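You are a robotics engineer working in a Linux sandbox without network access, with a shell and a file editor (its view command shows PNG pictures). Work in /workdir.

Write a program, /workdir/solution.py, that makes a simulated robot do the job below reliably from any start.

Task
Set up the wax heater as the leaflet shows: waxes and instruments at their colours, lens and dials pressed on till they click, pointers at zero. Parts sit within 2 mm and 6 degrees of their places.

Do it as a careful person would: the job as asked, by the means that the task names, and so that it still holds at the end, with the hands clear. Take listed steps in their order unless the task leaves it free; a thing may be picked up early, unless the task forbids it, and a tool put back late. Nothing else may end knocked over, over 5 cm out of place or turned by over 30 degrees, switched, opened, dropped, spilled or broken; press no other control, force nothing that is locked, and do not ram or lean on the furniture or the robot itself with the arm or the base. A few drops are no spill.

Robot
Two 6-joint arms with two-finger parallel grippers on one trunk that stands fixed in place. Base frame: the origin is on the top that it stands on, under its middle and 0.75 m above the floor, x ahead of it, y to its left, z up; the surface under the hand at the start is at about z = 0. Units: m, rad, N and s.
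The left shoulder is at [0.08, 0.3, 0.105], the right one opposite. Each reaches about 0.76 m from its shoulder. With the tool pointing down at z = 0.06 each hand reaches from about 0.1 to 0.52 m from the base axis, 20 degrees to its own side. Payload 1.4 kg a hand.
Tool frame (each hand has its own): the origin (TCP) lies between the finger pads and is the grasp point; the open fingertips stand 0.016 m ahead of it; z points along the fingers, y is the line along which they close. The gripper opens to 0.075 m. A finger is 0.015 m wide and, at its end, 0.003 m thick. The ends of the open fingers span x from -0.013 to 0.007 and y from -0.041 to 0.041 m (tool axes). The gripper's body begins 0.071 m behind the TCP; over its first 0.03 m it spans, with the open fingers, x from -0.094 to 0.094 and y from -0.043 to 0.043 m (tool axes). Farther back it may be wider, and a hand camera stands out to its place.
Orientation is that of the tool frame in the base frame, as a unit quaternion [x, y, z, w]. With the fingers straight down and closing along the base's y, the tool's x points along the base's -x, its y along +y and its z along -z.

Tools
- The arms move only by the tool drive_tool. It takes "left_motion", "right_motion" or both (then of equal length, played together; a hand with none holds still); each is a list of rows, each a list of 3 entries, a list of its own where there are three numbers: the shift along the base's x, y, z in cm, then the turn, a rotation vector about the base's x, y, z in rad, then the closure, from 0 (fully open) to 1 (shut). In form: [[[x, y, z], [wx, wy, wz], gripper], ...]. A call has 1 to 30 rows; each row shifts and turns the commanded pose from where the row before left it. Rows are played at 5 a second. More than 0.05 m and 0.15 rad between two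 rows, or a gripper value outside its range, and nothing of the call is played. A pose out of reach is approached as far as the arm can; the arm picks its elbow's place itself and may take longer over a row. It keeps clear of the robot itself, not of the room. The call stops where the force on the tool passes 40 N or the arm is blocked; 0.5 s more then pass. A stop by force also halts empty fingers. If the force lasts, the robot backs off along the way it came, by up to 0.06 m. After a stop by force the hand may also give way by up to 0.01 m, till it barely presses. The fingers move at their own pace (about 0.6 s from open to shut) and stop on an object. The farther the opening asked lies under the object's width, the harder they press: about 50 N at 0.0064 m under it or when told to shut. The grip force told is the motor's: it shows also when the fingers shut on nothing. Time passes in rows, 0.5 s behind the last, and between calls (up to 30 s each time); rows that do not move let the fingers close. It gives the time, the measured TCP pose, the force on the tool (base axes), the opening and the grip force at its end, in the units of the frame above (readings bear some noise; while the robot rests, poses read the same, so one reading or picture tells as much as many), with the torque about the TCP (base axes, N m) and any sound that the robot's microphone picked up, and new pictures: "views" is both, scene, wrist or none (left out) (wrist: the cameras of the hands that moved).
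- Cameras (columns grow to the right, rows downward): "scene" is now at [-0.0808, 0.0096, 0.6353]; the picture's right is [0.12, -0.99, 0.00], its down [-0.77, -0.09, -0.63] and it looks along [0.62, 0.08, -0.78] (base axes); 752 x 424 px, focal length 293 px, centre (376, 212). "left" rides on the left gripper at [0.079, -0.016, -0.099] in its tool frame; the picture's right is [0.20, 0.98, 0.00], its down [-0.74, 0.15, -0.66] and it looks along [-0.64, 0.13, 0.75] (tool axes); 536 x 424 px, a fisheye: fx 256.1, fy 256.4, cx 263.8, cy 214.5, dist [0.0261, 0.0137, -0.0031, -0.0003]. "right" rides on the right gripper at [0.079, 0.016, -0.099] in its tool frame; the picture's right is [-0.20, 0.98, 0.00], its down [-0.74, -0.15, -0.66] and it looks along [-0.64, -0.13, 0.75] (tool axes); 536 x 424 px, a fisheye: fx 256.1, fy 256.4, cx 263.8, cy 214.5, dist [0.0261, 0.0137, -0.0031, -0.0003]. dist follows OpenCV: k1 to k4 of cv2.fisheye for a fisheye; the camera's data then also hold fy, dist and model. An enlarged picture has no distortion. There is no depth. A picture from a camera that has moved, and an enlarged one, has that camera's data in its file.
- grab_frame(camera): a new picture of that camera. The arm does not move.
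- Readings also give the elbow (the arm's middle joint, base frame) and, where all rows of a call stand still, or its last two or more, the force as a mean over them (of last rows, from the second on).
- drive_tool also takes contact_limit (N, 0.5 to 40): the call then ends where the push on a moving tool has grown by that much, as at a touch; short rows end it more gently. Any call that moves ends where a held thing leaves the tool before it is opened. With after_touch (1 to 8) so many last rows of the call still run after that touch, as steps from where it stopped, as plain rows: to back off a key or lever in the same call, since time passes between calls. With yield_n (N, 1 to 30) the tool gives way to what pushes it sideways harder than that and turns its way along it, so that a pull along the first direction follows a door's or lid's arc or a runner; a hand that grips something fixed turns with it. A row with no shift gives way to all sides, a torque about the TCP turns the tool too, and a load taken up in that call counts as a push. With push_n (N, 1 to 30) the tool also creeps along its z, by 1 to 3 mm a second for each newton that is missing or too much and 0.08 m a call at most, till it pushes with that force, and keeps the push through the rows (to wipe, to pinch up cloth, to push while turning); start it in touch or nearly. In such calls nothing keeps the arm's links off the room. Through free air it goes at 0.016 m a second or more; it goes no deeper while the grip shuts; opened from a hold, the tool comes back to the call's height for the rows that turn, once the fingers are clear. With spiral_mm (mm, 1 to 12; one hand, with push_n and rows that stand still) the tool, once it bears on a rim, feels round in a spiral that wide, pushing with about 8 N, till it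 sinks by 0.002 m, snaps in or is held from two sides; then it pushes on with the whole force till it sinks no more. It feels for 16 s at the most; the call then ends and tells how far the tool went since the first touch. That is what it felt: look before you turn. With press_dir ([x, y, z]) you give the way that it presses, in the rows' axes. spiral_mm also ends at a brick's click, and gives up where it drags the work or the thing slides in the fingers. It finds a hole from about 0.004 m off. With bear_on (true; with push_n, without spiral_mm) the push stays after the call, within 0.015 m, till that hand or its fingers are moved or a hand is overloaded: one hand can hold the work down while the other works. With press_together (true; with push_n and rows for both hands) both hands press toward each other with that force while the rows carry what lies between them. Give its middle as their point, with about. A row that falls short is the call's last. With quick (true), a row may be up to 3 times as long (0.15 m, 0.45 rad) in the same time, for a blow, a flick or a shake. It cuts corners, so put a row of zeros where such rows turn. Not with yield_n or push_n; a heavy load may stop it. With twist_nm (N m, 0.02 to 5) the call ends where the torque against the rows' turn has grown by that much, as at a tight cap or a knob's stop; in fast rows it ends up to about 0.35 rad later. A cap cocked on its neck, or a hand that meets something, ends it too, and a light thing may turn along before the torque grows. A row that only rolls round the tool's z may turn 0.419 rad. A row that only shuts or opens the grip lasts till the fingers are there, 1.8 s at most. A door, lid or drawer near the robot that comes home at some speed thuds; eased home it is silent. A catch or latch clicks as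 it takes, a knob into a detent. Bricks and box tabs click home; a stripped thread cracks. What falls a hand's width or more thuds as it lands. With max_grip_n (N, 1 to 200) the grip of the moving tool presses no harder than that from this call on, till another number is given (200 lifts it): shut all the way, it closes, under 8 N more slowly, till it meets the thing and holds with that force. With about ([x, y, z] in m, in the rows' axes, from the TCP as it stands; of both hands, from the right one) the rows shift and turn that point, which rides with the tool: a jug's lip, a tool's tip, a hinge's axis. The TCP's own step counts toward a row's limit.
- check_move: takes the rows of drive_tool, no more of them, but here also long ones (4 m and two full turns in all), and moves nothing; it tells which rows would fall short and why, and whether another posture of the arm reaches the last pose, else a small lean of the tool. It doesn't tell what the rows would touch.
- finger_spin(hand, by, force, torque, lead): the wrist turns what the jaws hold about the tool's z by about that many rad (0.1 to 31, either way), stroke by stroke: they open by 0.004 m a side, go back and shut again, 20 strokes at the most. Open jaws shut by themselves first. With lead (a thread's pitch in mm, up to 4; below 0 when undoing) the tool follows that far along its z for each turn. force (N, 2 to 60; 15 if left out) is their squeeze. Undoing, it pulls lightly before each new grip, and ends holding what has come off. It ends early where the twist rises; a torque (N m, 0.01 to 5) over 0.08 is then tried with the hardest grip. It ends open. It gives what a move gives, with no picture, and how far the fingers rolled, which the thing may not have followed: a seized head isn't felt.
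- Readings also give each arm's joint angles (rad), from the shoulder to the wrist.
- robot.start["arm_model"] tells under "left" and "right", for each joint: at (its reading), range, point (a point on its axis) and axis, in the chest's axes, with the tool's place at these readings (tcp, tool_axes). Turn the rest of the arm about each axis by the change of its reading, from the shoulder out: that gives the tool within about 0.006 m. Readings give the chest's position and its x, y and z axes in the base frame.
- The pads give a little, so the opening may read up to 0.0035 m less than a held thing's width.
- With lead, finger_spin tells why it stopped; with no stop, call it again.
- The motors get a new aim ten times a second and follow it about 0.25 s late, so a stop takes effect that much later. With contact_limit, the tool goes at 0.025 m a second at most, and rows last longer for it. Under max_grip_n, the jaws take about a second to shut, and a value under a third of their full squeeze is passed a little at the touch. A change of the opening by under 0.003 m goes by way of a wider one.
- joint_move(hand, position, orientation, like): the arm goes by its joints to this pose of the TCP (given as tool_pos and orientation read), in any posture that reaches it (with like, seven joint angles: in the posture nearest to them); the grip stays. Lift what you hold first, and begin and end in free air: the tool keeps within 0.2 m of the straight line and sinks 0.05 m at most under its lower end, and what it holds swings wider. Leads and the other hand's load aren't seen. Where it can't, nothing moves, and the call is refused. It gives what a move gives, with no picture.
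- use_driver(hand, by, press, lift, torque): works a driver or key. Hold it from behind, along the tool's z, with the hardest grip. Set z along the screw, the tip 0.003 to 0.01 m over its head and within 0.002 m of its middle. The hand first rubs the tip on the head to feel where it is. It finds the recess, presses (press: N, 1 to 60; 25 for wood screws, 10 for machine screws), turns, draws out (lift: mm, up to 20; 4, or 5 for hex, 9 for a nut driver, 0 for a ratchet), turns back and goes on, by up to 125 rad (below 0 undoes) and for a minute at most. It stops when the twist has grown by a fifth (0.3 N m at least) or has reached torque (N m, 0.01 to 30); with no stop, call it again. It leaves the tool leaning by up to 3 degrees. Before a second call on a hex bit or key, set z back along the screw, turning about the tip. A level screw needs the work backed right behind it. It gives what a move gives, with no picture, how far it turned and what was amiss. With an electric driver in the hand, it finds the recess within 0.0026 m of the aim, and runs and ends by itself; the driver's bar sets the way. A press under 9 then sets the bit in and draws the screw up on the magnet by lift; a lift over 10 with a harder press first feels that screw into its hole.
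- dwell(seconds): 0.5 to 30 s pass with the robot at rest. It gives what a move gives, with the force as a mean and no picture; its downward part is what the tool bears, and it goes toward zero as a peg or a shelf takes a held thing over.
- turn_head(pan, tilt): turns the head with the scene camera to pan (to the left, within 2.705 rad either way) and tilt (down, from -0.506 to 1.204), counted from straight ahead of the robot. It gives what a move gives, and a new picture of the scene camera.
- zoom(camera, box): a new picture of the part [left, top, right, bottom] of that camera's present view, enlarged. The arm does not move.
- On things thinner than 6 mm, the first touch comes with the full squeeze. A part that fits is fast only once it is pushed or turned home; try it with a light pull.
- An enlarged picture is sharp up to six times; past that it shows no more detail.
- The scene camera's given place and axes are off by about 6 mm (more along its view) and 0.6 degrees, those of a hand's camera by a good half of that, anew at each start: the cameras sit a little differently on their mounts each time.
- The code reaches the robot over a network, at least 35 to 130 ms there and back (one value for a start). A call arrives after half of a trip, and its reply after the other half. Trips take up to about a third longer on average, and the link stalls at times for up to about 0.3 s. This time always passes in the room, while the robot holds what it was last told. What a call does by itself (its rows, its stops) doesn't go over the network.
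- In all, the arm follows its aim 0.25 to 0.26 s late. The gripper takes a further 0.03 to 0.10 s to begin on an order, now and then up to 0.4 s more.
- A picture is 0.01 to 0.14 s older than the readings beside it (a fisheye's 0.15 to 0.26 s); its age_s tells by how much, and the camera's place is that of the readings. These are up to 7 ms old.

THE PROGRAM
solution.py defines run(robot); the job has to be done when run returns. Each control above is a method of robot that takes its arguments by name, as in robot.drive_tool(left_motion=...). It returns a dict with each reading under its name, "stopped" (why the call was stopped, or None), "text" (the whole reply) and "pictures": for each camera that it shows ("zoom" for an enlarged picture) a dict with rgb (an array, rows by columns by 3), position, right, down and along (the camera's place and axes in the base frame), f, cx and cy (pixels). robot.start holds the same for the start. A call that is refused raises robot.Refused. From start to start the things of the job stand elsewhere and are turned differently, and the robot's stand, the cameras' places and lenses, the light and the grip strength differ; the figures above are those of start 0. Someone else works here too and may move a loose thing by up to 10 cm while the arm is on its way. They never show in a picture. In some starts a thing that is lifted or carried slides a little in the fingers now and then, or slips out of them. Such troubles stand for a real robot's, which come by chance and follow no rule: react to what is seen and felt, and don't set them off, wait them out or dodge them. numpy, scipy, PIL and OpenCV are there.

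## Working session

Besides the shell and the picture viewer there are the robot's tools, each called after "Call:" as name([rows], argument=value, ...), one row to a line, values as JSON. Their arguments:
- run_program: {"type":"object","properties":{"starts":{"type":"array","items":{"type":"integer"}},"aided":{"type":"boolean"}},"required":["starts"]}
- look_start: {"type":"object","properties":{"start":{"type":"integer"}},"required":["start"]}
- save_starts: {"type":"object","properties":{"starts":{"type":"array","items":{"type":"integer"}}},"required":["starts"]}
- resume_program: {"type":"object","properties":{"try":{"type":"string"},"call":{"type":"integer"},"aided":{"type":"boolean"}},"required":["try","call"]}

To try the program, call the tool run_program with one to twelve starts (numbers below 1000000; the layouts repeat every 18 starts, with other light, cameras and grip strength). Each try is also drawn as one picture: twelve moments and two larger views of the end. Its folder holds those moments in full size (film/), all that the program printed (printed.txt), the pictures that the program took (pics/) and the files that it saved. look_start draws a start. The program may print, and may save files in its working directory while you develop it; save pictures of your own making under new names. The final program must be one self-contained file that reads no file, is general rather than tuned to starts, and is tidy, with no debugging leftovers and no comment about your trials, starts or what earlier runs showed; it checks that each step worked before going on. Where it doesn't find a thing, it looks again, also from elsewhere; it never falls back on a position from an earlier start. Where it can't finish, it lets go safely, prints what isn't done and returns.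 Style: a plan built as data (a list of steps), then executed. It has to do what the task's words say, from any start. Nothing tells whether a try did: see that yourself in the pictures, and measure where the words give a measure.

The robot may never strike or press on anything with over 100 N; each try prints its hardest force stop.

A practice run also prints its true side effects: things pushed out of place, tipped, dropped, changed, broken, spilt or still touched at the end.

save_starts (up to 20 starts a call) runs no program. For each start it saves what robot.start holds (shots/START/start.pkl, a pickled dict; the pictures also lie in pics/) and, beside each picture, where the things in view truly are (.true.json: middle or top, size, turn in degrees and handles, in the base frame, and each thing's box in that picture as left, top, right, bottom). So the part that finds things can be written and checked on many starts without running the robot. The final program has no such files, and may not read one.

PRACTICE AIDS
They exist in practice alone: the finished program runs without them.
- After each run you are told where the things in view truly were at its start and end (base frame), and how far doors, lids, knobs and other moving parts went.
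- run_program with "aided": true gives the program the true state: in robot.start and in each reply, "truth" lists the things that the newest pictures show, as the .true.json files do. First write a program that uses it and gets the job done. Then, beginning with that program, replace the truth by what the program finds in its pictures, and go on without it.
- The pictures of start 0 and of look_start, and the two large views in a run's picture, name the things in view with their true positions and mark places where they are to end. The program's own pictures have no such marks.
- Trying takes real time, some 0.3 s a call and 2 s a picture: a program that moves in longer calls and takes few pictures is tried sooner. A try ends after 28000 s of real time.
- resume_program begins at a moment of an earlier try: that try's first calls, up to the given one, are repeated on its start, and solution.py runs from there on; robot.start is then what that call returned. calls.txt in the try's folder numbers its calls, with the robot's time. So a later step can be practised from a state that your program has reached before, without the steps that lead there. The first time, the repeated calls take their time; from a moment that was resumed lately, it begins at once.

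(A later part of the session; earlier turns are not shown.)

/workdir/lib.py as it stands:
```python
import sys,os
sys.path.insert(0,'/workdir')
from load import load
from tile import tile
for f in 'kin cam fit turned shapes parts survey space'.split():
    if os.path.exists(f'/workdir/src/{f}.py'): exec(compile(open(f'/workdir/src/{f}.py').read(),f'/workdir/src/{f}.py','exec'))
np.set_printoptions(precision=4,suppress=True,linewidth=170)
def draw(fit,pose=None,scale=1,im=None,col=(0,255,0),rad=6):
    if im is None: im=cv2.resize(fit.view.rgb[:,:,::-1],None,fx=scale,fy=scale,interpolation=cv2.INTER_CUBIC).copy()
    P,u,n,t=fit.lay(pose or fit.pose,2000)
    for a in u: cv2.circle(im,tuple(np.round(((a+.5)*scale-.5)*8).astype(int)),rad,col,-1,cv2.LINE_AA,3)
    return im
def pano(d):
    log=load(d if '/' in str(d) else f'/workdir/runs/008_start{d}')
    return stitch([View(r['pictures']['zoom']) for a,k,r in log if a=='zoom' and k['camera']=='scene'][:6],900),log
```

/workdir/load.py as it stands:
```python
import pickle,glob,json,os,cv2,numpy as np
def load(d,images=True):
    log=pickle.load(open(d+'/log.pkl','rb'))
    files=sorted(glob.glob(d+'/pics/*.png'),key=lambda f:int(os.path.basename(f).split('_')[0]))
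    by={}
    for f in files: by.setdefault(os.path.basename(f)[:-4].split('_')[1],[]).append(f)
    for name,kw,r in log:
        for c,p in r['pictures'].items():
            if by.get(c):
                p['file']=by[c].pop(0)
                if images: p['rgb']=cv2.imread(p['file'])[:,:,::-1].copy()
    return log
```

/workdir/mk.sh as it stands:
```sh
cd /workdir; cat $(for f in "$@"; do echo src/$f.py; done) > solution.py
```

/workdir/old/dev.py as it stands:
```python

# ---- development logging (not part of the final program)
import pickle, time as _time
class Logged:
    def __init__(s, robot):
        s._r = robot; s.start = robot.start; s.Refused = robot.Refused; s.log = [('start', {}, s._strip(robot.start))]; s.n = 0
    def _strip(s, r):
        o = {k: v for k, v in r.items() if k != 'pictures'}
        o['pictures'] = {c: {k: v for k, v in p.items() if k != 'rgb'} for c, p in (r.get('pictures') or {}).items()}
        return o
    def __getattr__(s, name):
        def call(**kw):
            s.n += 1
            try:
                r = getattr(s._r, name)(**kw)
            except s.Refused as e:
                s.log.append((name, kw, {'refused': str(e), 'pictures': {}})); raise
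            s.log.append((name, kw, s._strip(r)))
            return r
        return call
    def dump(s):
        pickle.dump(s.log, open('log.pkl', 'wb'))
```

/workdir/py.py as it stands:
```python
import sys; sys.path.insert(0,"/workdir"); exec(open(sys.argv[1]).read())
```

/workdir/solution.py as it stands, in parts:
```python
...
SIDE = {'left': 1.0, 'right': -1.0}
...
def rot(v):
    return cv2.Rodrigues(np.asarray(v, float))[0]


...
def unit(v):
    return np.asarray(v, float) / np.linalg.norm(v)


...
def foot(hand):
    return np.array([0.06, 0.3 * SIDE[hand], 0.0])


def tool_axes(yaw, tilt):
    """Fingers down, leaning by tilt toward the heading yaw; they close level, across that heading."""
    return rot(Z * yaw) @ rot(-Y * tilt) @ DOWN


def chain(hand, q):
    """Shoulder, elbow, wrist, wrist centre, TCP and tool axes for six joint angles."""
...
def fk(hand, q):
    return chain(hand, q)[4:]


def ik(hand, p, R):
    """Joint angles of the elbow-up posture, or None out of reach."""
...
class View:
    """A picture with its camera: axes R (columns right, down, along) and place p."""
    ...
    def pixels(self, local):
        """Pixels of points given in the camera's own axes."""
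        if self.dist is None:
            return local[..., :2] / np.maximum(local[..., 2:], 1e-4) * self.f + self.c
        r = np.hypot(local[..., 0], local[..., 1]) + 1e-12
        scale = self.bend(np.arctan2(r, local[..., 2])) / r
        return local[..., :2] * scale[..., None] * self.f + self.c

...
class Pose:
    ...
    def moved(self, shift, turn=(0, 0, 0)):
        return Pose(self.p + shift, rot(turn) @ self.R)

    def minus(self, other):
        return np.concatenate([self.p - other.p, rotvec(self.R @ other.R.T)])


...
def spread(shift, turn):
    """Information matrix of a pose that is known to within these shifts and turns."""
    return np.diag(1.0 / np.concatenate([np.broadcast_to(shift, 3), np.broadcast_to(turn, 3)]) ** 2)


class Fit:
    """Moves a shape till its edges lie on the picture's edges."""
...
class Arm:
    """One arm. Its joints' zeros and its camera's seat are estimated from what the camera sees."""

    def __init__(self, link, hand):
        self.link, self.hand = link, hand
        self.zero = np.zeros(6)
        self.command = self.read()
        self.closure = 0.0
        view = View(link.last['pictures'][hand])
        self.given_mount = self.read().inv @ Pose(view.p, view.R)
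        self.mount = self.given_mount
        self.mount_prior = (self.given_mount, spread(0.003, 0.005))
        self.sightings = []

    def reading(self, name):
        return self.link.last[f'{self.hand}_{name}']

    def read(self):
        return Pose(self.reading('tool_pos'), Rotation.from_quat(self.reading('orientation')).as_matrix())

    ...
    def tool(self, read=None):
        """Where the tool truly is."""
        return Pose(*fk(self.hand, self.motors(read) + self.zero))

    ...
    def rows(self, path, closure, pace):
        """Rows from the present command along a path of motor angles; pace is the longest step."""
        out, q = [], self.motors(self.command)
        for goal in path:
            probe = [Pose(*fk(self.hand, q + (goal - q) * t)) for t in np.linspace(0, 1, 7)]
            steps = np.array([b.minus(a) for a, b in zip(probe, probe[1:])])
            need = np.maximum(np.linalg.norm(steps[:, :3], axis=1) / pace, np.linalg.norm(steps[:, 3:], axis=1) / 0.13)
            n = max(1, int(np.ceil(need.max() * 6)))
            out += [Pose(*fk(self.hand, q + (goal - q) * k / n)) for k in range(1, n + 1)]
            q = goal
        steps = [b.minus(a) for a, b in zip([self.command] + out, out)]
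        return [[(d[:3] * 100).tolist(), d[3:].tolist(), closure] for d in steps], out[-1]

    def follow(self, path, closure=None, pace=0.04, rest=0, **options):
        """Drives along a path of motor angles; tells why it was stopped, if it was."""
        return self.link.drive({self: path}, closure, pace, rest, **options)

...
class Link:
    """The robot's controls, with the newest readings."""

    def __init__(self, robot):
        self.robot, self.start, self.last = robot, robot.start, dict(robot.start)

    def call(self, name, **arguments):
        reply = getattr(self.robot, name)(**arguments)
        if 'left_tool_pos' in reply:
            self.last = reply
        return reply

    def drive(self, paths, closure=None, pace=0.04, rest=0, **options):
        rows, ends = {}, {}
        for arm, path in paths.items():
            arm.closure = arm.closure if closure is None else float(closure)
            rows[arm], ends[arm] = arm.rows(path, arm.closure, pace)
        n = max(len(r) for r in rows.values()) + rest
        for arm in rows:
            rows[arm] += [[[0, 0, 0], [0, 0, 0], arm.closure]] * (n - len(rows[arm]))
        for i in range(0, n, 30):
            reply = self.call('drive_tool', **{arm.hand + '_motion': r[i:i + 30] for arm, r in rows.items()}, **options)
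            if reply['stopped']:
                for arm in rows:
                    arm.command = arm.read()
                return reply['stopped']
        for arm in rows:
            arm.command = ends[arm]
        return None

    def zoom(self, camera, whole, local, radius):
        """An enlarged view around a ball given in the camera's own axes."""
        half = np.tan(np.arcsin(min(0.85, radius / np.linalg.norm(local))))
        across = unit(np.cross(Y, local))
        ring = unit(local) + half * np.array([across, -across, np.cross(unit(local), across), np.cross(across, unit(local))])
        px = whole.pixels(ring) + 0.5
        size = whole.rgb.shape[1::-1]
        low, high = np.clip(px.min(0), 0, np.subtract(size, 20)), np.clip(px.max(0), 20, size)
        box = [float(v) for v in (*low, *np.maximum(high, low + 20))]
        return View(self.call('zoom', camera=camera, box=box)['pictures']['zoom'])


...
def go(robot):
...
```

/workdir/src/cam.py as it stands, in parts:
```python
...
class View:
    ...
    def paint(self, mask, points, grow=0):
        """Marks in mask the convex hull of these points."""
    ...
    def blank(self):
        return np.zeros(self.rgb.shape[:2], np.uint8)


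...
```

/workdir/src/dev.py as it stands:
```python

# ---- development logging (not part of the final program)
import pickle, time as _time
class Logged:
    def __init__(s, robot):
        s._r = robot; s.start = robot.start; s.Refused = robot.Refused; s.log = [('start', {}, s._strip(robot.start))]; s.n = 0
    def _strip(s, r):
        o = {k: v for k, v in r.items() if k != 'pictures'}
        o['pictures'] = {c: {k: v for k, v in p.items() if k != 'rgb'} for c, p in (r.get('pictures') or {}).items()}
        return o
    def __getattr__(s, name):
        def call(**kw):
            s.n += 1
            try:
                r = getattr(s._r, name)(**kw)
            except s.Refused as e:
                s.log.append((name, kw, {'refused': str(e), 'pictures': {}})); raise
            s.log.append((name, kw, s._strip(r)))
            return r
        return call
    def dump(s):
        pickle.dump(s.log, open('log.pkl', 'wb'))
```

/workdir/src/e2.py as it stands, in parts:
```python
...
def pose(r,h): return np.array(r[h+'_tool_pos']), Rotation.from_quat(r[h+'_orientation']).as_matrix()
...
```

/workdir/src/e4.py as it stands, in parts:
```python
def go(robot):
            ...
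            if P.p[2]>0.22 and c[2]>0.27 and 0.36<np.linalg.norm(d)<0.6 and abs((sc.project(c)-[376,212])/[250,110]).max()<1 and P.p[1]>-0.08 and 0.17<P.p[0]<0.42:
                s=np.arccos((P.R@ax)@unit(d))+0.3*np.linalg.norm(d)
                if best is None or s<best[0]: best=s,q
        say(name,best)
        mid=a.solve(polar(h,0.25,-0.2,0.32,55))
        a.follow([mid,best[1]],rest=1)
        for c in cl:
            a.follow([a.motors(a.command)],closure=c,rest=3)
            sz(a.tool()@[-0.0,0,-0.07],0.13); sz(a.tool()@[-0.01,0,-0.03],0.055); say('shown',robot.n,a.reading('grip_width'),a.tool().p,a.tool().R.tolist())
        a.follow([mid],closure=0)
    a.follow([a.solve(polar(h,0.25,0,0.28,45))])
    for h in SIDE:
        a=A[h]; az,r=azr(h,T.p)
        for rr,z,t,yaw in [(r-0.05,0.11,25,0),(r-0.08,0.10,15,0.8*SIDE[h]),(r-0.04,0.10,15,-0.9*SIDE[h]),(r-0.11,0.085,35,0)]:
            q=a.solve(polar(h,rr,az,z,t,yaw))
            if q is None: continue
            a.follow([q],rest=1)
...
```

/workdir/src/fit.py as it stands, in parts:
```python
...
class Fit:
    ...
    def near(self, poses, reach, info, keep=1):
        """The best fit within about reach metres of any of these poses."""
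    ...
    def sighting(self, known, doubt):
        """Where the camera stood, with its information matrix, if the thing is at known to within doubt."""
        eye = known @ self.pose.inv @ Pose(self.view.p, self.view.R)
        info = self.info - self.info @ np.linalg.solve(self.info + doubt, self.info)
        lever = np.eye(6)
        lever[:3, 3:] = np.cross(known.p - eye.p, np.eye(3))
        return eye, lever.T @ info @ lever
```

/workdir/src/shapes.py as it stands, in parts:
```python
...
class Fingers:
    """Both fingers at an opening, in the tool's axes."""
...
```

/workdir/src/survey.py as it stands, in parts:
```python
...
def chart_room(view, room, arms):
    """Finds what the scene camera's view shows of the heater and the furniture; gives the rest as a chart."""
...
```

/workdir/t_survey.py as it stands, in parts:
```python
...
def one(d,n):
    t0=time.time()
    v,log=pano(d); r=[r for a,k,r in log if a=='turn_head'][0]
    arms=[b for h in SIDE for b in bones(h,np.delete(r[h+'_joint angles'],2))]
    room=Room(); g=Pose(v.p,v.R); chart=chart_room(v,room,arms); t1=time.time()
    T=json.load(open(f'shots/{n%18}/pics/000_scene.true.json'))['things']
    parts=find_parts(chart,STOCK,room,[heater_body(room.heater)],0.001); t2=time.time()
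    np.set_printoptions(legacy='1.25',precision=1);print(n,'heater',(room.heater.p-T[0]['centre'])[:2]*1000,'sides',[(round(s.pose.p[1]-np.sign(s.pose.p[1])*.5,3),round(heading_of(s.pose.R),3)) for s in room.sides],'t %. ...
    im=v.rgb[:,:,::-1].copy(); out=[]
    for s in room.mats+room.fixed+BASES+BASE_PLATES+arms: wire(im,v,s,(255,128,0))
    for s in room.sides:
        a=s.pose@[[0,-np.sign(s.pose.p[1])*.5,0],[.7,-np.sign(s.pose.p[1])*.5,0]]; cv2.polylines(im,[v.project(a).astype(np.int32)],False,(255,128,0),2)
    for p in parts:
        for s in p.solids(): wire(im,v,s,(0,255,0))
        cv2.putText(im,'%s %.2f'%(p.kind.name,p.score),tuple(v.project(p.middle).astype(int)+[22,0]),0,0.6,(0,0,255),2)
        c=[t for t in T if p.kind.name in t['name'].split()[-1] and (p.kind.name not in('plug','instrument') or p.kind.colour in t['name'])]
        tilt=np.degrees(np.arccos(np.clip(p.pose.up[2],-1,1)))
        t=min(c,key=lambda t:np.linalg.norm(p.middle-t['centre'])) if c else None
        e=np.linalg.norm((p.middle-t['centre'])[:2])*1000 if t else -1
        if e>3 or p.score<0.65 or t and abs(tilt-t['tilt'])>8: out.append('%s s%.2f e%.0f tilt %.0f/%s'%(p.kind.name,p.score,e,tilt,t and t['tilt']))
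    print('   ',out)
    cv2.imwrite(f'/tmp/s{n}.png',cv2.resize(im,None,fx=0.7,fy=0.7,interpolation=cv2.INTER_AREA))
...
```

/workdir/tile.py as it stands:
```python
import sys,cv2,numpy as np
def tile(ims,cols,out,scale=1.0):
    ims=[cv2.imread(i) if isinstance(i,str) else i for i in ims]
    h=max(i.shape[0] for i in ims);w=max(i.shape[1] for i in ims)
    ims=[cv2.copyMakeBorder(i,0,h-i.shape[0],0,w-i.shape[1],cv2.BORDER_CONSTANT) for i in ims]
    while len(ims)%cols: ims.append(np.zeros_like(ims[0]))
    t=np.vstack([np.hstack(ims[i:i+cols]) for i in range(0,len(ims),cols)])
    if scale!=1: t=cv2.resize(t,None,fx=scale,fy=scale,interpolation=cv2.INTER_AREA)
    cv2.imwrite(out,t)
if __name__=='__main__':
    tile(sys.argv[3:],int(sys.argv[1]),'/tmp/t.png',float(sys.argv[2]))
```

View /tmp/t.png

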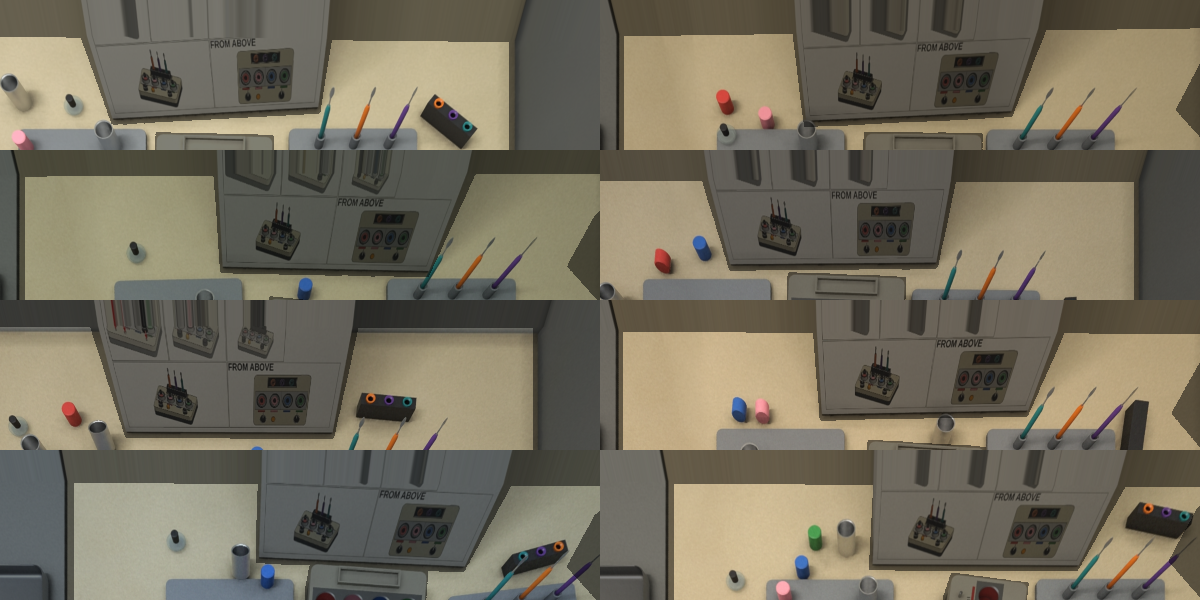

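```bash
cd /workdir
cat > src/arm.py <<'E'


# ---------------------------------------------------------------- the arms
OPENING, TIP = 0.075, 0.016


def jacobian(hand, q, point):
    shoulder, elbow, wrist, centre, _, R = chain(hand, q)
    s = SIDE[hand]
    turned = rot(-s * Z * q[0])
    roll = turned @ rot(Y * (q[1] + q[2] + q[3] - np.pi))[:, 0]
    axes = np.array([-s * Z, *[turned[:, 1]] * 3, s * roll, -s * R[:, 2]])
    return np.vstack([np.cross(axes, point - np.array([foot(hand), shoulder, elbow, wrist, centre, centre])).T, axes.T])


def fused(given, sightings):
    """The pose that agrees best with several sightings of it, and its information matrix."""
    info = sum(weight for _, weight in sightings)
    step = np.linalg.solve(info, sum(weight @ pose.minus(given) for pose, weight in sightings))
    return given.moved(step[:3], step[3:]), info


class Arm:
    """One arm. Its joints' zeros and its camera's seat are estimated from what the camera sees."""

    def __init__(self, link, hand):
        self.link, self.hand = link, hand
        self.zero, self.closure, self.sightings = np.zeros(6), 0.0, []
        self.command = self.read()
        self.lens = View(link.last['pictures'][hand])
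        self.given_mount = self.mount = self.read().inv @ Pose(self.lens.p, self.lens.R)
        self.mount_prior = (self.given_mount, spread(0.004, 0.005))

    def reading(self, name):
        return self.link.last[f'{self.hand}_{name}']

    def read(self):
        return Pose(self.reading('tool_pos'), Rotation.from_quat(self.reading('orientation')).as_matrix())

    def motors(self, read=None):
        q = ik(self.hand, read or self.read())
        return np.delete(self.reading('joint angles'), 2) if np.isnan(q).any() else q

    def tool(self, read=None):
        """Where the tool truly is."""
        return fk(self.hand, self.motors(read) + self.zero)

    def solve(self, pose):
        """The motor angles that truly put the tool at pose."""
        return ik(self.hand, pose) - self.zero

    def rows(self, path, pace):
        """Rows from the present command along a path of motor angles; pace is the longest step."""
        poses, q = [], self.motors(self.command)
        for goal in path:
            probe = [fk(self.hand, q + (goal - q) * t) for t in np.linspace(0, 1, 7)]
            steps = np.array([b.minus(a) for a, b in zip(probe, probe[1:])])
            need = np.maximum(np.linalg.norm(steps[:, :3], axis=1) / pace, np.linalg.norm(steps[:, 3:], axis=1) / 0.13)
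            n = max(1, int(np.ceil(need.max() * 6)))
            poses += [fk(self.hand, q + (goal - q) * k / n) for k in range(1, n + 1)]
            q = goal
        steps = [b.minus(a) for a, b in zip([self.command] + poses, poses)]
        return [[(d[:3] * 100).tolist(), d[3:].tolist(), self.closure] for d in steps], poses[-1]

    def follow(self, path, pace=0.04, rest=0, **options):
        """Drives along a path of motor angles; tells why it was stopped, if it was."""
        return self.link.drive({self: path}, pace, rest, **options)

    def picture(self, point, radius):
        """A view of the hand's camera at its true place, enlarged around a ball, with the fingers masked."""
        view = self.link.zoom(self.hand, self.lens, (self.tool() @ self.mount).inv @ point, radius)
        view.read = Pose(view.p, view.R) @ self.given_mount.inv
        self.place(view)
        view.mask = view.blank()
        for finger in Fingers(self.reading('grip_width')).both:
            view.paint(view.mask, view.tool @ finger.rings.reshape(-1, 3), 2 + 0.006 * view.f[0])
        return view

    def place(self, view):
        view.tool = self.tool(view.read)
        eye = view.tool @ self.mount
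        view.p, view.R = eye.p, eye.R

    def find_fingers(self):
        """Learns from a picture of the fingers where the camera sits on the hand."""
        view, origin = self.picture(self.tool() @ (Z * 0.005), 0.05), Pose(Z * 0)
        view.p, view.R, view.mask = self.mount.p, self.mount.R, None
        fit = Fit(view, Fingers(self.reading('grip_width'))).near([origin], 0.012, spread(0.005, 0.002))
        if fit.score > 0.45:
            self.mount_prior = fused(self.mount, [self.mount_prior, fit.sighting(origin, spread(0.0003, 1.0))])
            self.mount = self.mount_prior[0]
        say('fingers', self.hand, fit.score, self.mount.minus(self.given_mount) * 1000)
        return fit.score > 0.45

    def learn(self, fit, known, doubt):
        """Takes in that the fitted thing is at known, to within doubt; gives where it now appears to be."""
        view = fit.view
        eye, info = fit.sighting(known, doubt)
        seen = Pose(view.p, view.R).inv @ fit.pose
        self.sightings.append((self.motors(view.read), eye, info - info @ np.linalg.solve(info + spread(0.001, 0.004), info)))
        keep('sighting', self.hand, self.sightings[-1], self.mount_prior)
        seat, seat_info = self.mount_prior
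        for _ in range(3):
            H = np.zeros((12, 12))
            H[:6, :6], H[6:, 6:] = np.eye(6) / 0.05 ** 2, seat_info
            g = -H @ np.concatenate([self.zero, self.mount.minus(seat)])
            for q, eye, weight in self.sightings:
                tool = fk(self.hand, q + self.zero)
                camera = tool @ self.mount
                J = np.hstack([jacobian(self.hand, q + self.zero, camera.p), np.kron(np.eye(2), tool.R)])
                miss = eye.minus(camera)
                weight = weight / (1 + (miss @ weight @ miss / 40 if len(self.sightings) > 4 else 0))
                H += J.T @ weight @ J
                g += J.T @ weight @ miss
            d = np.linalg.solve(H, g)
            self.zero, self.mount = self.zero + d[:6], self.mount.moved(d[6:9], d[9:])
        self.place(view)
        return Pose(view.p, view.R) @ seen


class Link:
    """The robot's controls, with the newest readings."""

    def __init__(self, robot):
        self.robot, self.last = robot, robot.start

    def call(self, name, **arguments):
        reply = getattr(self.robot, name)(**arguments)
        if 'left_tool_pos' in reply:
            self.last = reply
        return reply

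    def drive(self, paths, pace=0.04, rest=0, **options):
        rows, ends = {}, {}
        for arm, path in paths.items():
            rows[arm], ends[arm] = arm.rows(path, pace)
        n = max(len(r) for r in rows.values()) + rest
        for arm in rows:
            rows[arm] += [[[0, 0, 0], [0, 0, 0], arm.closure]] * (n - len(rows[arm]))
        for i in range(0, n, 30):
            reply = self.call('drive_tool', **{arm.hand + '_motion': r[i:i + 30] for arm, r in rows.items()}, **options)
            if reply['stopped']:
                for arm in rows:
                    arm.command = arm.read()
                return reply['stopped']
        for arm in rows:
            arm.command = ends[arm]
        return None

    def zoom(self, camera, whole, local, radius):
        """An enlarged view around a ball given in the camera's own axes."""
        half = np.tan(np.arcsin(min(0.85, radius / np.linalg.norm(local))))
        across = unit(np.cross(Y, local))
        ring = unit(local) + half * np.array([across, -across, np.cross(unit(local), across), np.cross(across, unit(local))])
        px = whole.pixels(ring) + 0.5
        size = whole.rgb.shape[1::-1]
        low, high = np.clip(px.min(0), 0, np.subtract(size, 20)), np.clip(px.max(0), 20, size)
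        box = [float(v) for v in (*low, *np.maximum(high, low + 20))]
        return View(self.call('zoom', camera=camera, box=box)['pictures']['zoom'])
E
python3 - <<'E'
s=open('/workdir/src/dev.py').read()
s+='''np.set_printoptions(precision=2,suppress=True,linewidth=200,legacy='1.25')
_OUT=open('out.txt','w'); _KEPT=[]; _LOG=[None]
def say(*a): print('[%d]'%_LOG[0].n,*['%.3g'%x if isinstance(x,(float,np.floating)) else x for x in a],file=_OUT,flush=True)
def _plain(x):
    if isinstance(x,Pose): return ('Pose',x.p,x.R)
    return tuple(_plain(y) for y in x) if isinstance(x,(list,tuple)) else x
def keep(*a): _KEPT.append((_LOG[0].n,)+_plain(a))
def _dev(go):
    def run(robot):
        robot=_LOG[0]=Logged(robot); t=_time.process_time()
        try: go(robot)
        except Exception:
            import traceback; say(traceback.format_exc())
        finally:
            say('cpu',_time.process_time()-t); robot.dump(); pickle.dump(_KEPT,open('kept.pkl','wb'))
    return run
run=_dev(run)
'''
open('/workdir/src/dev.py','w').write(s)
E
cat > src/e6.py <<'E'
def polar(h,r,az,z,tilt,yaw=0):
    return Pose(foot(h)+[r*np.cos(az),r*np.sin(az),z],tool_axes(az+yaw,np.radians(tilt)))
def run(robot):
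    L=Link(robot); a=Arm(L,'right'); rng=np.random.default_rng(0)
    def rec(tag,goal): keep(tag,goal,a.motors(a.command),a.motors(),np.r_[a.reading('wrist_force'),a.reading('torque')],L.last['clock'],L.last['stopped'])
    a.follow([a.solve(polar('right',0.3,0,0.2,25)),a.solve(polar('right',0.3,0.9,0.14,10))],rest=2)
    q0=a.motors()
    for tag,amps in (('none',[]),('d6',[20,-16,12,-9,7,-5]),('d10',[16,-14,12,-11,10,-9,8,-7,6,-5]),('slow',[12,12,-10,-10,8,8,-6,-6,4,4])):
        for i in range(8):
            g=q0+rng.normal(size=6)*0.008
            a.follow([g+k*0.001*np.array([1,1,1,-1,1,1]) for k in amps]+[g]); rec(tag,g)
    L.call('dwell',seconds=2); rec('dwell',g)
    a.closure=1.0
    for yaw,tilt in ((0,0),(1.2,15)):
        a.follow([a.solve(polar('right',0.3,0.9,0.07,tilt,yaw))],rest=2)
        for z in np.arange(0.05,-0.03,-0.008):
            a.follow([a.solve(polar('right',0.3,0.9,z,tilt,yaw))],pace=0.01,rest=2); rec('press',z)
            if a.reading('wrist_force')[2]>22 or L.last['stopped']: break
        a.follow([a.solve(polar('right',0.3,0.9,0.07,tilt,yaw))])
    say(L.last['text'])
E
echo 'cd /workdir; cat $(for f in kin cam fit turned shapes parts survey space arm "$@" dev; do echo src/$f.py; done) > solution.py' > mk.sh; sh mk.sh e6; python3 -c "import solution"; rm -f out.txt
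```

```text
(no output)
```

Call:
run_program(starts=[0,3])

```text
start 0: the program ran to its end; ended at 106 s after 57 calls; force stops 0; side effects: none; picture: runs/009_start0/film.png
truly, at the start (base frame, m): wax heater middle [0.368, 0.068, 0.028], turned -92.0 degrees; steel wax pot middle [0.55, 0.464, 0.019], turned -121.0 degrees; red wax plug middle [0.139, 0.2, 0.013], turned -113.0 degrees; clear pot lid middle [0.538, 0.358, 0.012], turned 107.0 degrees; steel wax pot middle [0.291, 0.277, 0.027], turned -174.0 degrees; pink wax plug middle [0.45, 0.45, 0.021], turned -88.0 degrees; clear pot lid middle [0.352, 0.512, 0.012], turned 170.0 degrees; steel wax pot middle [0.452, 0.278, 0.027], turned 165.0 degrees; blue wax plug middle [0.284, 0.482, 0.017], turned 132.0 degrees; clear pot lid middle [0.157, 0.117, 0.012], turned 74.0 degrees; steel wax pot middle [0.205, 0.01, 0.019], turned 44.0 degrees; green wax plug middle [0.078, 0.464, 0.013], turned 28.0 degrees; clear pot lid middle [0.34, 0.365, 0.02], turned -93.0 degrees; instrument stand middle [0.495, -0.398, 0.015], turned -129.0 degrees; orange waxing instrument middle [0.455, -0.21, 0.062], turned -90.0 degrees; purple waxing instrument middle [0.455, -0.28, 0.062], turned -90.0 degrees
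truly, at the end (base frame, m): wax heater middle [0.368, 0.068, 0.028], turned -92.0 degrees; steel wax pot middle [0.55, 0.464, 0.019], turned -121.0 degrees; red wax plug middle [0.139, 0.2, 0.013], turned -113.0 degrees; clear pot lid middle [0.538, 0.358, 0.012], turned 107.0 degrees; steel wax pot middle [0.291, 0.277, 0.027], turned -174.0 degrees; pink wax plug middle [0.45, 0.45, 0.021], turned -88.0 degrees; clear pot lid middle [0.352, 0.512, 0.012], turned 170.0 degrees; steel wax pot middle [0.452, 0.278, 0.027], turned 165.0 degrees; blue wax plug middle [0.284, 0.482, 0.017], turned 132.0 degrees; clear pot lid middle [0.157, 0.117, 0.012], turned 74.0 degrees; steel wax pot middle [0.205, 0.01, 0.019], turned 44.0 degrees; green wax plug middle [0.078, 0.464, 0.013], turned 28.0 degrees; clear pot lid middle [0.34, 0.365, 0.02], turned -93.0 degrees; heater dial middle [0.305, -0.119, 0.016], turned 17.0 degrees; heater dial middle [0.256, -0.388, 0.008], turned 171.0 degrees; amber lamp lens middle [0.335, -0.253, 0.015], turned 144.0 degrees

start 3: the program ran to its end; ended at 102 s after 57 calls; force stops 0; side effects: none; picture: runs/009_start3/film.png
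truly, at the start (base frame, m): wax heater middle [0.385, 0.008, 0.028], turned -92.0 degrees; red wax plug middle [0.52, 0.376, 0.013], turned 85.0 degrees; steel wax pot middle [0.436, 0.47, 0.019], turned 139.0 degrees; pink wax plug middle [0.333, 0.45, 0.013], turned 179.0 degrees; clear pot lid middle [0.245, -0.004, 0.012], turned 98.0 degrees; steel wax pot middle [0.277, 0.32, 0.027], turned -165.0 degrees; blue wax plug middle [0.545, 0.296, 0.013], turned 61.0 degrees; clear pot lid middle [0.254, 0.1, 0.012], turned 145.0 degrees; steel wax pot middle [0.179, 0.13, 0.019], turned 151.0 degrees; green wax plug middle [0.339, 0.231, 0.021], turned 28.0 degrees; clear pot lid middle [0.371, 0.367, 0.02], turned 69.0 degrees; instrument stand middle [0.38, -0.437, 0.015], turned 3.0 degrees; orange waxing instrument middle [0.433, -0.256, 0.062], turned -91.0 degrees; purple waxing instrument middle [0.432, -0.326, 0.062], turned -91.0 degrees; teal waxing instrument middle [0.434, -0.186, 0.062], turned -91.0 degrees; heater dial middle [0.246, -0.213, 0.016], turned -23.0 degrees
truly, at the end (base frame, m): wax heater middle [0.385, 0.008, 0.028], turned -92.0 degrees; red wax plug middle [0.52, 0.376, 0.013], turned 85.0 degrees; steel wax pot middle [0.436, 0.47, 0.019], turned 139.0 degrees; pink wax plug middle [0.333, 0.45, 0.013], turned 179.0 degrees; clear pot lid middle [0.245, -0.004, 0.012], turned 98.0 degrees; steel wax pot middle [0.277, 0.32, 0.027], turned -165.0 degrees; blue wax plug middle [0.545, 0.296, 0.013], turned 61.0 degrees; clear pot lid middle [0.254, 0.1, 0.012], turned 145.0 degrees; steel wax pot middle [0.179, 0.13, 0.019], turned 151.0 degrees; green wax plug middle [0.339, 0.231, 0.021], turned 28.0 degrees; clear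 pot lid middle [0.371, 0.367, 0.02], turned 69.0 degrees; instrument stand middle [0.38, -0.437, 0.015], turned 3.0 degrees; heater dial middle [0.246, -0.213, 0.016], turned -23.0 degrees; heater dial middle [0.2, -0.36, 0.013], turned -23.0 degrees; amber lamp lens middle [0.21, -0.305, 0.015], turned -58.0 degrees; left wax heater board middle [0.36, 0.29, 0.004], turned -90.0 degrees
```

```bash
cd /workdir; sed -i "s/survey space'/survey space arm plan'/" lib.py; cat >> lib.py <<'E'
def say(*a): pass
def keep(*a): pass
def kept(d):
    import pickle
    def un(x):
        if isinstance(x,tuple): return Pose(x[1],x[2]) if len(x)==3 and isinstance(x[0],str) and x[0]=='Pose' else tuple(un(y) for y in x)
        return x
    return [un(k) for k in pickle.load(open(d+'/kept.pkl','rb'))]
E
cat > /tmp/a.py <<'E'
from lib import *
np.set_printoptions(precision=1)
for d in ('runs/009_start0','runs/009_start3'):
    K=kept(d)
    for tag in ('none','d6','d10','slow','dwell'):
        e=np.array([k[4]-k[3] for k in K if k[1]==tag]); J=jacobian('right',K[0][4],fk('right',K[0][4]).p)
        print(tag,'mean',e.mean(0)*1000,'sd',e.std(0)*1000,'tcp sd',(e@J.T).std(0)[:3]*1000,'dt',np.diff([k[6] for k in K if k[1]==tag]).mean().round(1) if len(e)>1 else 0)
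    A=[];B=[]
    for k in K:
        if k[1]=='press':
            P=fk('right',k[4]); tau=jacobian('right',k[4],P.p).T@k[5]; A.append(k[4]-k[3]); B.append(tau)
            if d[-1]=='0': print('%.3f'%k[2],P.minus(fk('right',k[3]))[:3]*1000,round(P.p[2]*1000,1),k[5][:3],A[-1]*1000,tau,k[7])
    A=np.array(A);B=np.array(B); print('K',[np.polyfit(A[:,j],B[:,j],1).round(2) for j in range(6)])
E
python3 py.py /tmp/a.py 2>/dev/null; cat runs/009_start0/out.txt | cut -c1-1200
```

```text
none mean [-2.7  2.8 -0.3  1.5  1.3 -3.2] sd [2.3 3.5 2.7 5.3 2.5 2. ] tcp sd [1.  1.3 1.4] dt 0.8
d6 mean [ 0.8  0.4  0.8  0.5 -0.7 -0.8] sd [1.9 2.7 5.3 4.  1.2 1.7] tcp sd [0.6 0.3 0.9] dt 2.0
d10 mean [ 0.2  2.1 -3.   3.4  1.2 -1. ] sd [1.1 1.7 2.5 3.1 1.2 2.3] tcp sd [0.5 0.3 0.9] dt 2.9
slow mean [-0.3  2.9  1.4 -1.9  1.4 -2. ] sd [2.7 2.5 3.8 3.6 0.9 2.2] tcp sd [0.6 1.  0.8] dt 2.9
dwell mean [ 0.7  3.9  6.2 -8.2  2.1  0.4] sd [0. 0. 0. 0. 0. 0.] tcp sd [0. 0. 0.] dt 0
0.050 [-0.5  0.4  1.5] 51.5 [-0.3  0.5  0.4] [ 1.4 -3.9 -1.5  2.7 -0.9  1. ] [ 0.2 -0.1 -0.2 -0.1 -0.1  0. ] None
0.042 [-0.1  1.1  1.7] 43.7 [ 0.5 -1.   0.1] [ 1.8 -1.4 -5.7  4.4 -0.9  1.3] [-0.3 -0.   0.1  0.1  0.2 -0. ] None
0.034 [-0.1  0.3  0.4] 34.4 [-0.1 -0.4  1. ] [-0.1 -0.6 -1.   0.7 -1.8 -0.5] [-0.1 -0.3 -0.1  0.1  0.   0. ] None
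0.026 [-0.3 -0.1  1.5] 27.5 [0.4 0.4 0.4] [ 0.1 -5.3  0.4  2.2 -0.9 -0.4] [-0.  -0.1 -0.2 -0.1 -0.   0. ] None
0.018 [0.5 0.6 1.2] 19.2 [ 0.  -0.1  0.7] [-0.5 -1.3 -3.8  2.4 -0.9 -0.9] [-0.1 -0.2 -0.1  0.1  0.   0.1] None
0.010 [0.3 1.4 8.4] 18.4 [0.2 1.7 6.8] [  1.2 -12.7 -19.5  26.8  -1.9  -1.1] [ 0.2 -2.  -1.8 -0.  -0.1  0.1] None
0.002 [-0.1  1.8 16. ] 18.0 [ 0.5  1.7 12.8] [  3.5 -26.2 -33.9  53.   -1.   -0.6] [ 0.2 -3.8 -3.   0.1 -0.1  0. ] None
-0.006 [ 0.2  1.1 23.5] 17.5 [ 0.3  0.3 17.1] [  1.3 -44.2 -42.3  74.9  -1.1  -1. ] [-0.  -4.9 -3.5  0.6  0.  -0. ] None
-0.014 [ 0.1  1.2 31. ] 17.0 [-0.3  0.7 20.9] [  1.7 -61.8 -51.6  97.3  -1.1  -0.6] [ 0.2 -5.9 -4.2  0.7 -0.1  0.1] None
-0.022 [-0.2  1.1 38.4] 16.4 [-0.7 -0.4 24.6] [  1.7 -83.4 -55.4 115.6  -2.1  -0.6] [ 0.1 -6.9 -4.6  1.  -0.1  0. ] None
0.050 [1. 0. 2.] 52.0 [ 0.2 -0.6 -0.8] [ 0.7 -4.5 -3.1  2.7  5.7 -2.3] [-0.2  0.3  0.3  0.1  0.1  0.1] None
0.042 [ 0.4 -0.1  0.8] 42.8 [ 0.3  0.  -0.3] [ 2.1 -5.   2.5 -2.7  5.9 -0.9] [-0.1  0.1 -0.  -0.1  0.   0. ] None
0.034 [0.5 0.1 1.7] 35.7 [-0.4  0.3  0.1] [ 2.1 -7.2  1.4 -1.3  5.6 -0.6] [ 0.2  0.   0.   0.  -0.1  0. ] None
0.026 [0.7 0.2 1.4] 27.4 [-0.3  0.1 -0.2] [ 1.  -2.4 -3.1  2.9  4.1 -2.2] [ 0.   0.1  0.1  0.  -0.   0. ] None
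0.018 [0.6 0.5 2.6] 20.6 [-1.3  0.1  2.1] [ 1.9 -3.9 -6.6  7.7  4.1 -1.3] [ 0.3 -0.5 -0.2  0.2 -0.2  0.1] None
0.010 [ 0.6  0.4 10.3] 20.3 [0.  1.3 8.9] [  2.6 -18.9 -22.3  35.9   5.9  -0.3] [ 0.3 -2.5 -2.4 -0.3 -0.1 -0. ] None
0.002 [ 0.4  0.2 17.9] 19.9 [-1.9  0.1 14.6] [  2.4 -36.9 -34.3  61.9   5.3  -0.1] [ 0.5 -3.9 -3.   0.2 -0.2  0.1] None
-0.006 [ 0.3  0.2 25.4] 19.4 [-2.3 -1.1 20.9] [  3.4 -55.3 -45.5  87.1   6.7  -0.3] [ 0.3 -5.5 -4.1  0.5 -0.1  0.1] None
-0.014 [ 0.1  0.3 32.9] 18.9 [-3.5 -2.5 25.8] [  3.4 -77.6 -52.3 107.8   5.6   3.4] [ 0.4 -6.7 -4.6  0.9 -0.   0.2] None
K [array([111.9,  -0.1]), array([92.9, -0.1]), array([88. ,  0.1]), array([ 7.2, -0. ]), array([-2.4, -0. ]), array([12.8,  0.1])]
none mean [-2.   0.2 -0.7  0.9 -1.5 -3.8] sd [3.9 2.9 3.7 4.2 1.7 1.8] tcp sd [1.1 1.5 1.4] dt 0.8
d6 mean [ 0.6  1.  -2.6  4.4 -0.7 -1. ] sd [1.2 2.  2.1 1.1 1.4 2. ] tcp sd [0.3 0.4 0.5] dt 2.0
d10 mean [ 1.5  2.2 -3.8  4.5 -1.6  0.3] sd [1.6 1.2 1.3 1.4 1.  0.9] tcp sd [0.4 0.4 0.3] dt 2.8
slow mean [ 0.9  3.6 -1.   0.1 -0.7  0.8] sd [1.6 2.7 1.6 2.  1.7 2.3] tcp sd [0.4 0.5 0.6] dt 2.8
dwell mean [ 2.5  4.4 -1.5  2.5  0.6  2.3] sd [0. 0. 0. 0. 0. 0.] tcp sd [0. 0. 0.] dt 0
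K [array([52.2, -0.1]), array([95.4, -0.3]), array([82.2,  0.3]), array([ 4.2, -0.1]), array([-3.7, -0. ]), array([6.5, 0. ])]
[57] clock: 105.9
left_tool_pos: [0.3965, 0.2967, 0.1172]
left_orientation: [0.0, 1.0, -0.003, -0.008]
left_wrist_force: [1.0, 0.2, -0.6]
left_torque: [0.03, -0.02, 0.02]
left_grip_width: 0.0749
left_grip_force: 0.0
left_joint angles: [0.007, 0.44, 0.0, 1.319, 1.398, 1.566, 0.005]
left_elbow: [0.1921, 0.2991, 0.344]
right_tool_pos: [0.2463, -0.0667, 0.0656]
right_orientation: [0.861, -0.493, -0.112, -0.062]
right_wrist_force: [0.5, -0.3, -0.8]
right_torque: [0.02, -0.01, 0.01]
right_grip_width: 0.0
right_grip_force: 36.6
right_joint angles: [0.897, 0.101, 0.0, 1.936, 1.014, 1.33, -1.194]
right_elbow: [0.0889, -0.2639, 0.3679]
right joints allow a turn about the tool's z of: [3.491, -0.698]
chest position: [0.0, 0.0001, 0.1051]
chest axes: [[1.0, 0.0, 0.0], [0.0, 1.0, 0.0], [0.0, 0.0, 1.0]]
head pan, tilt: [0.12, 0.89]
[57] cpu 1.09
```

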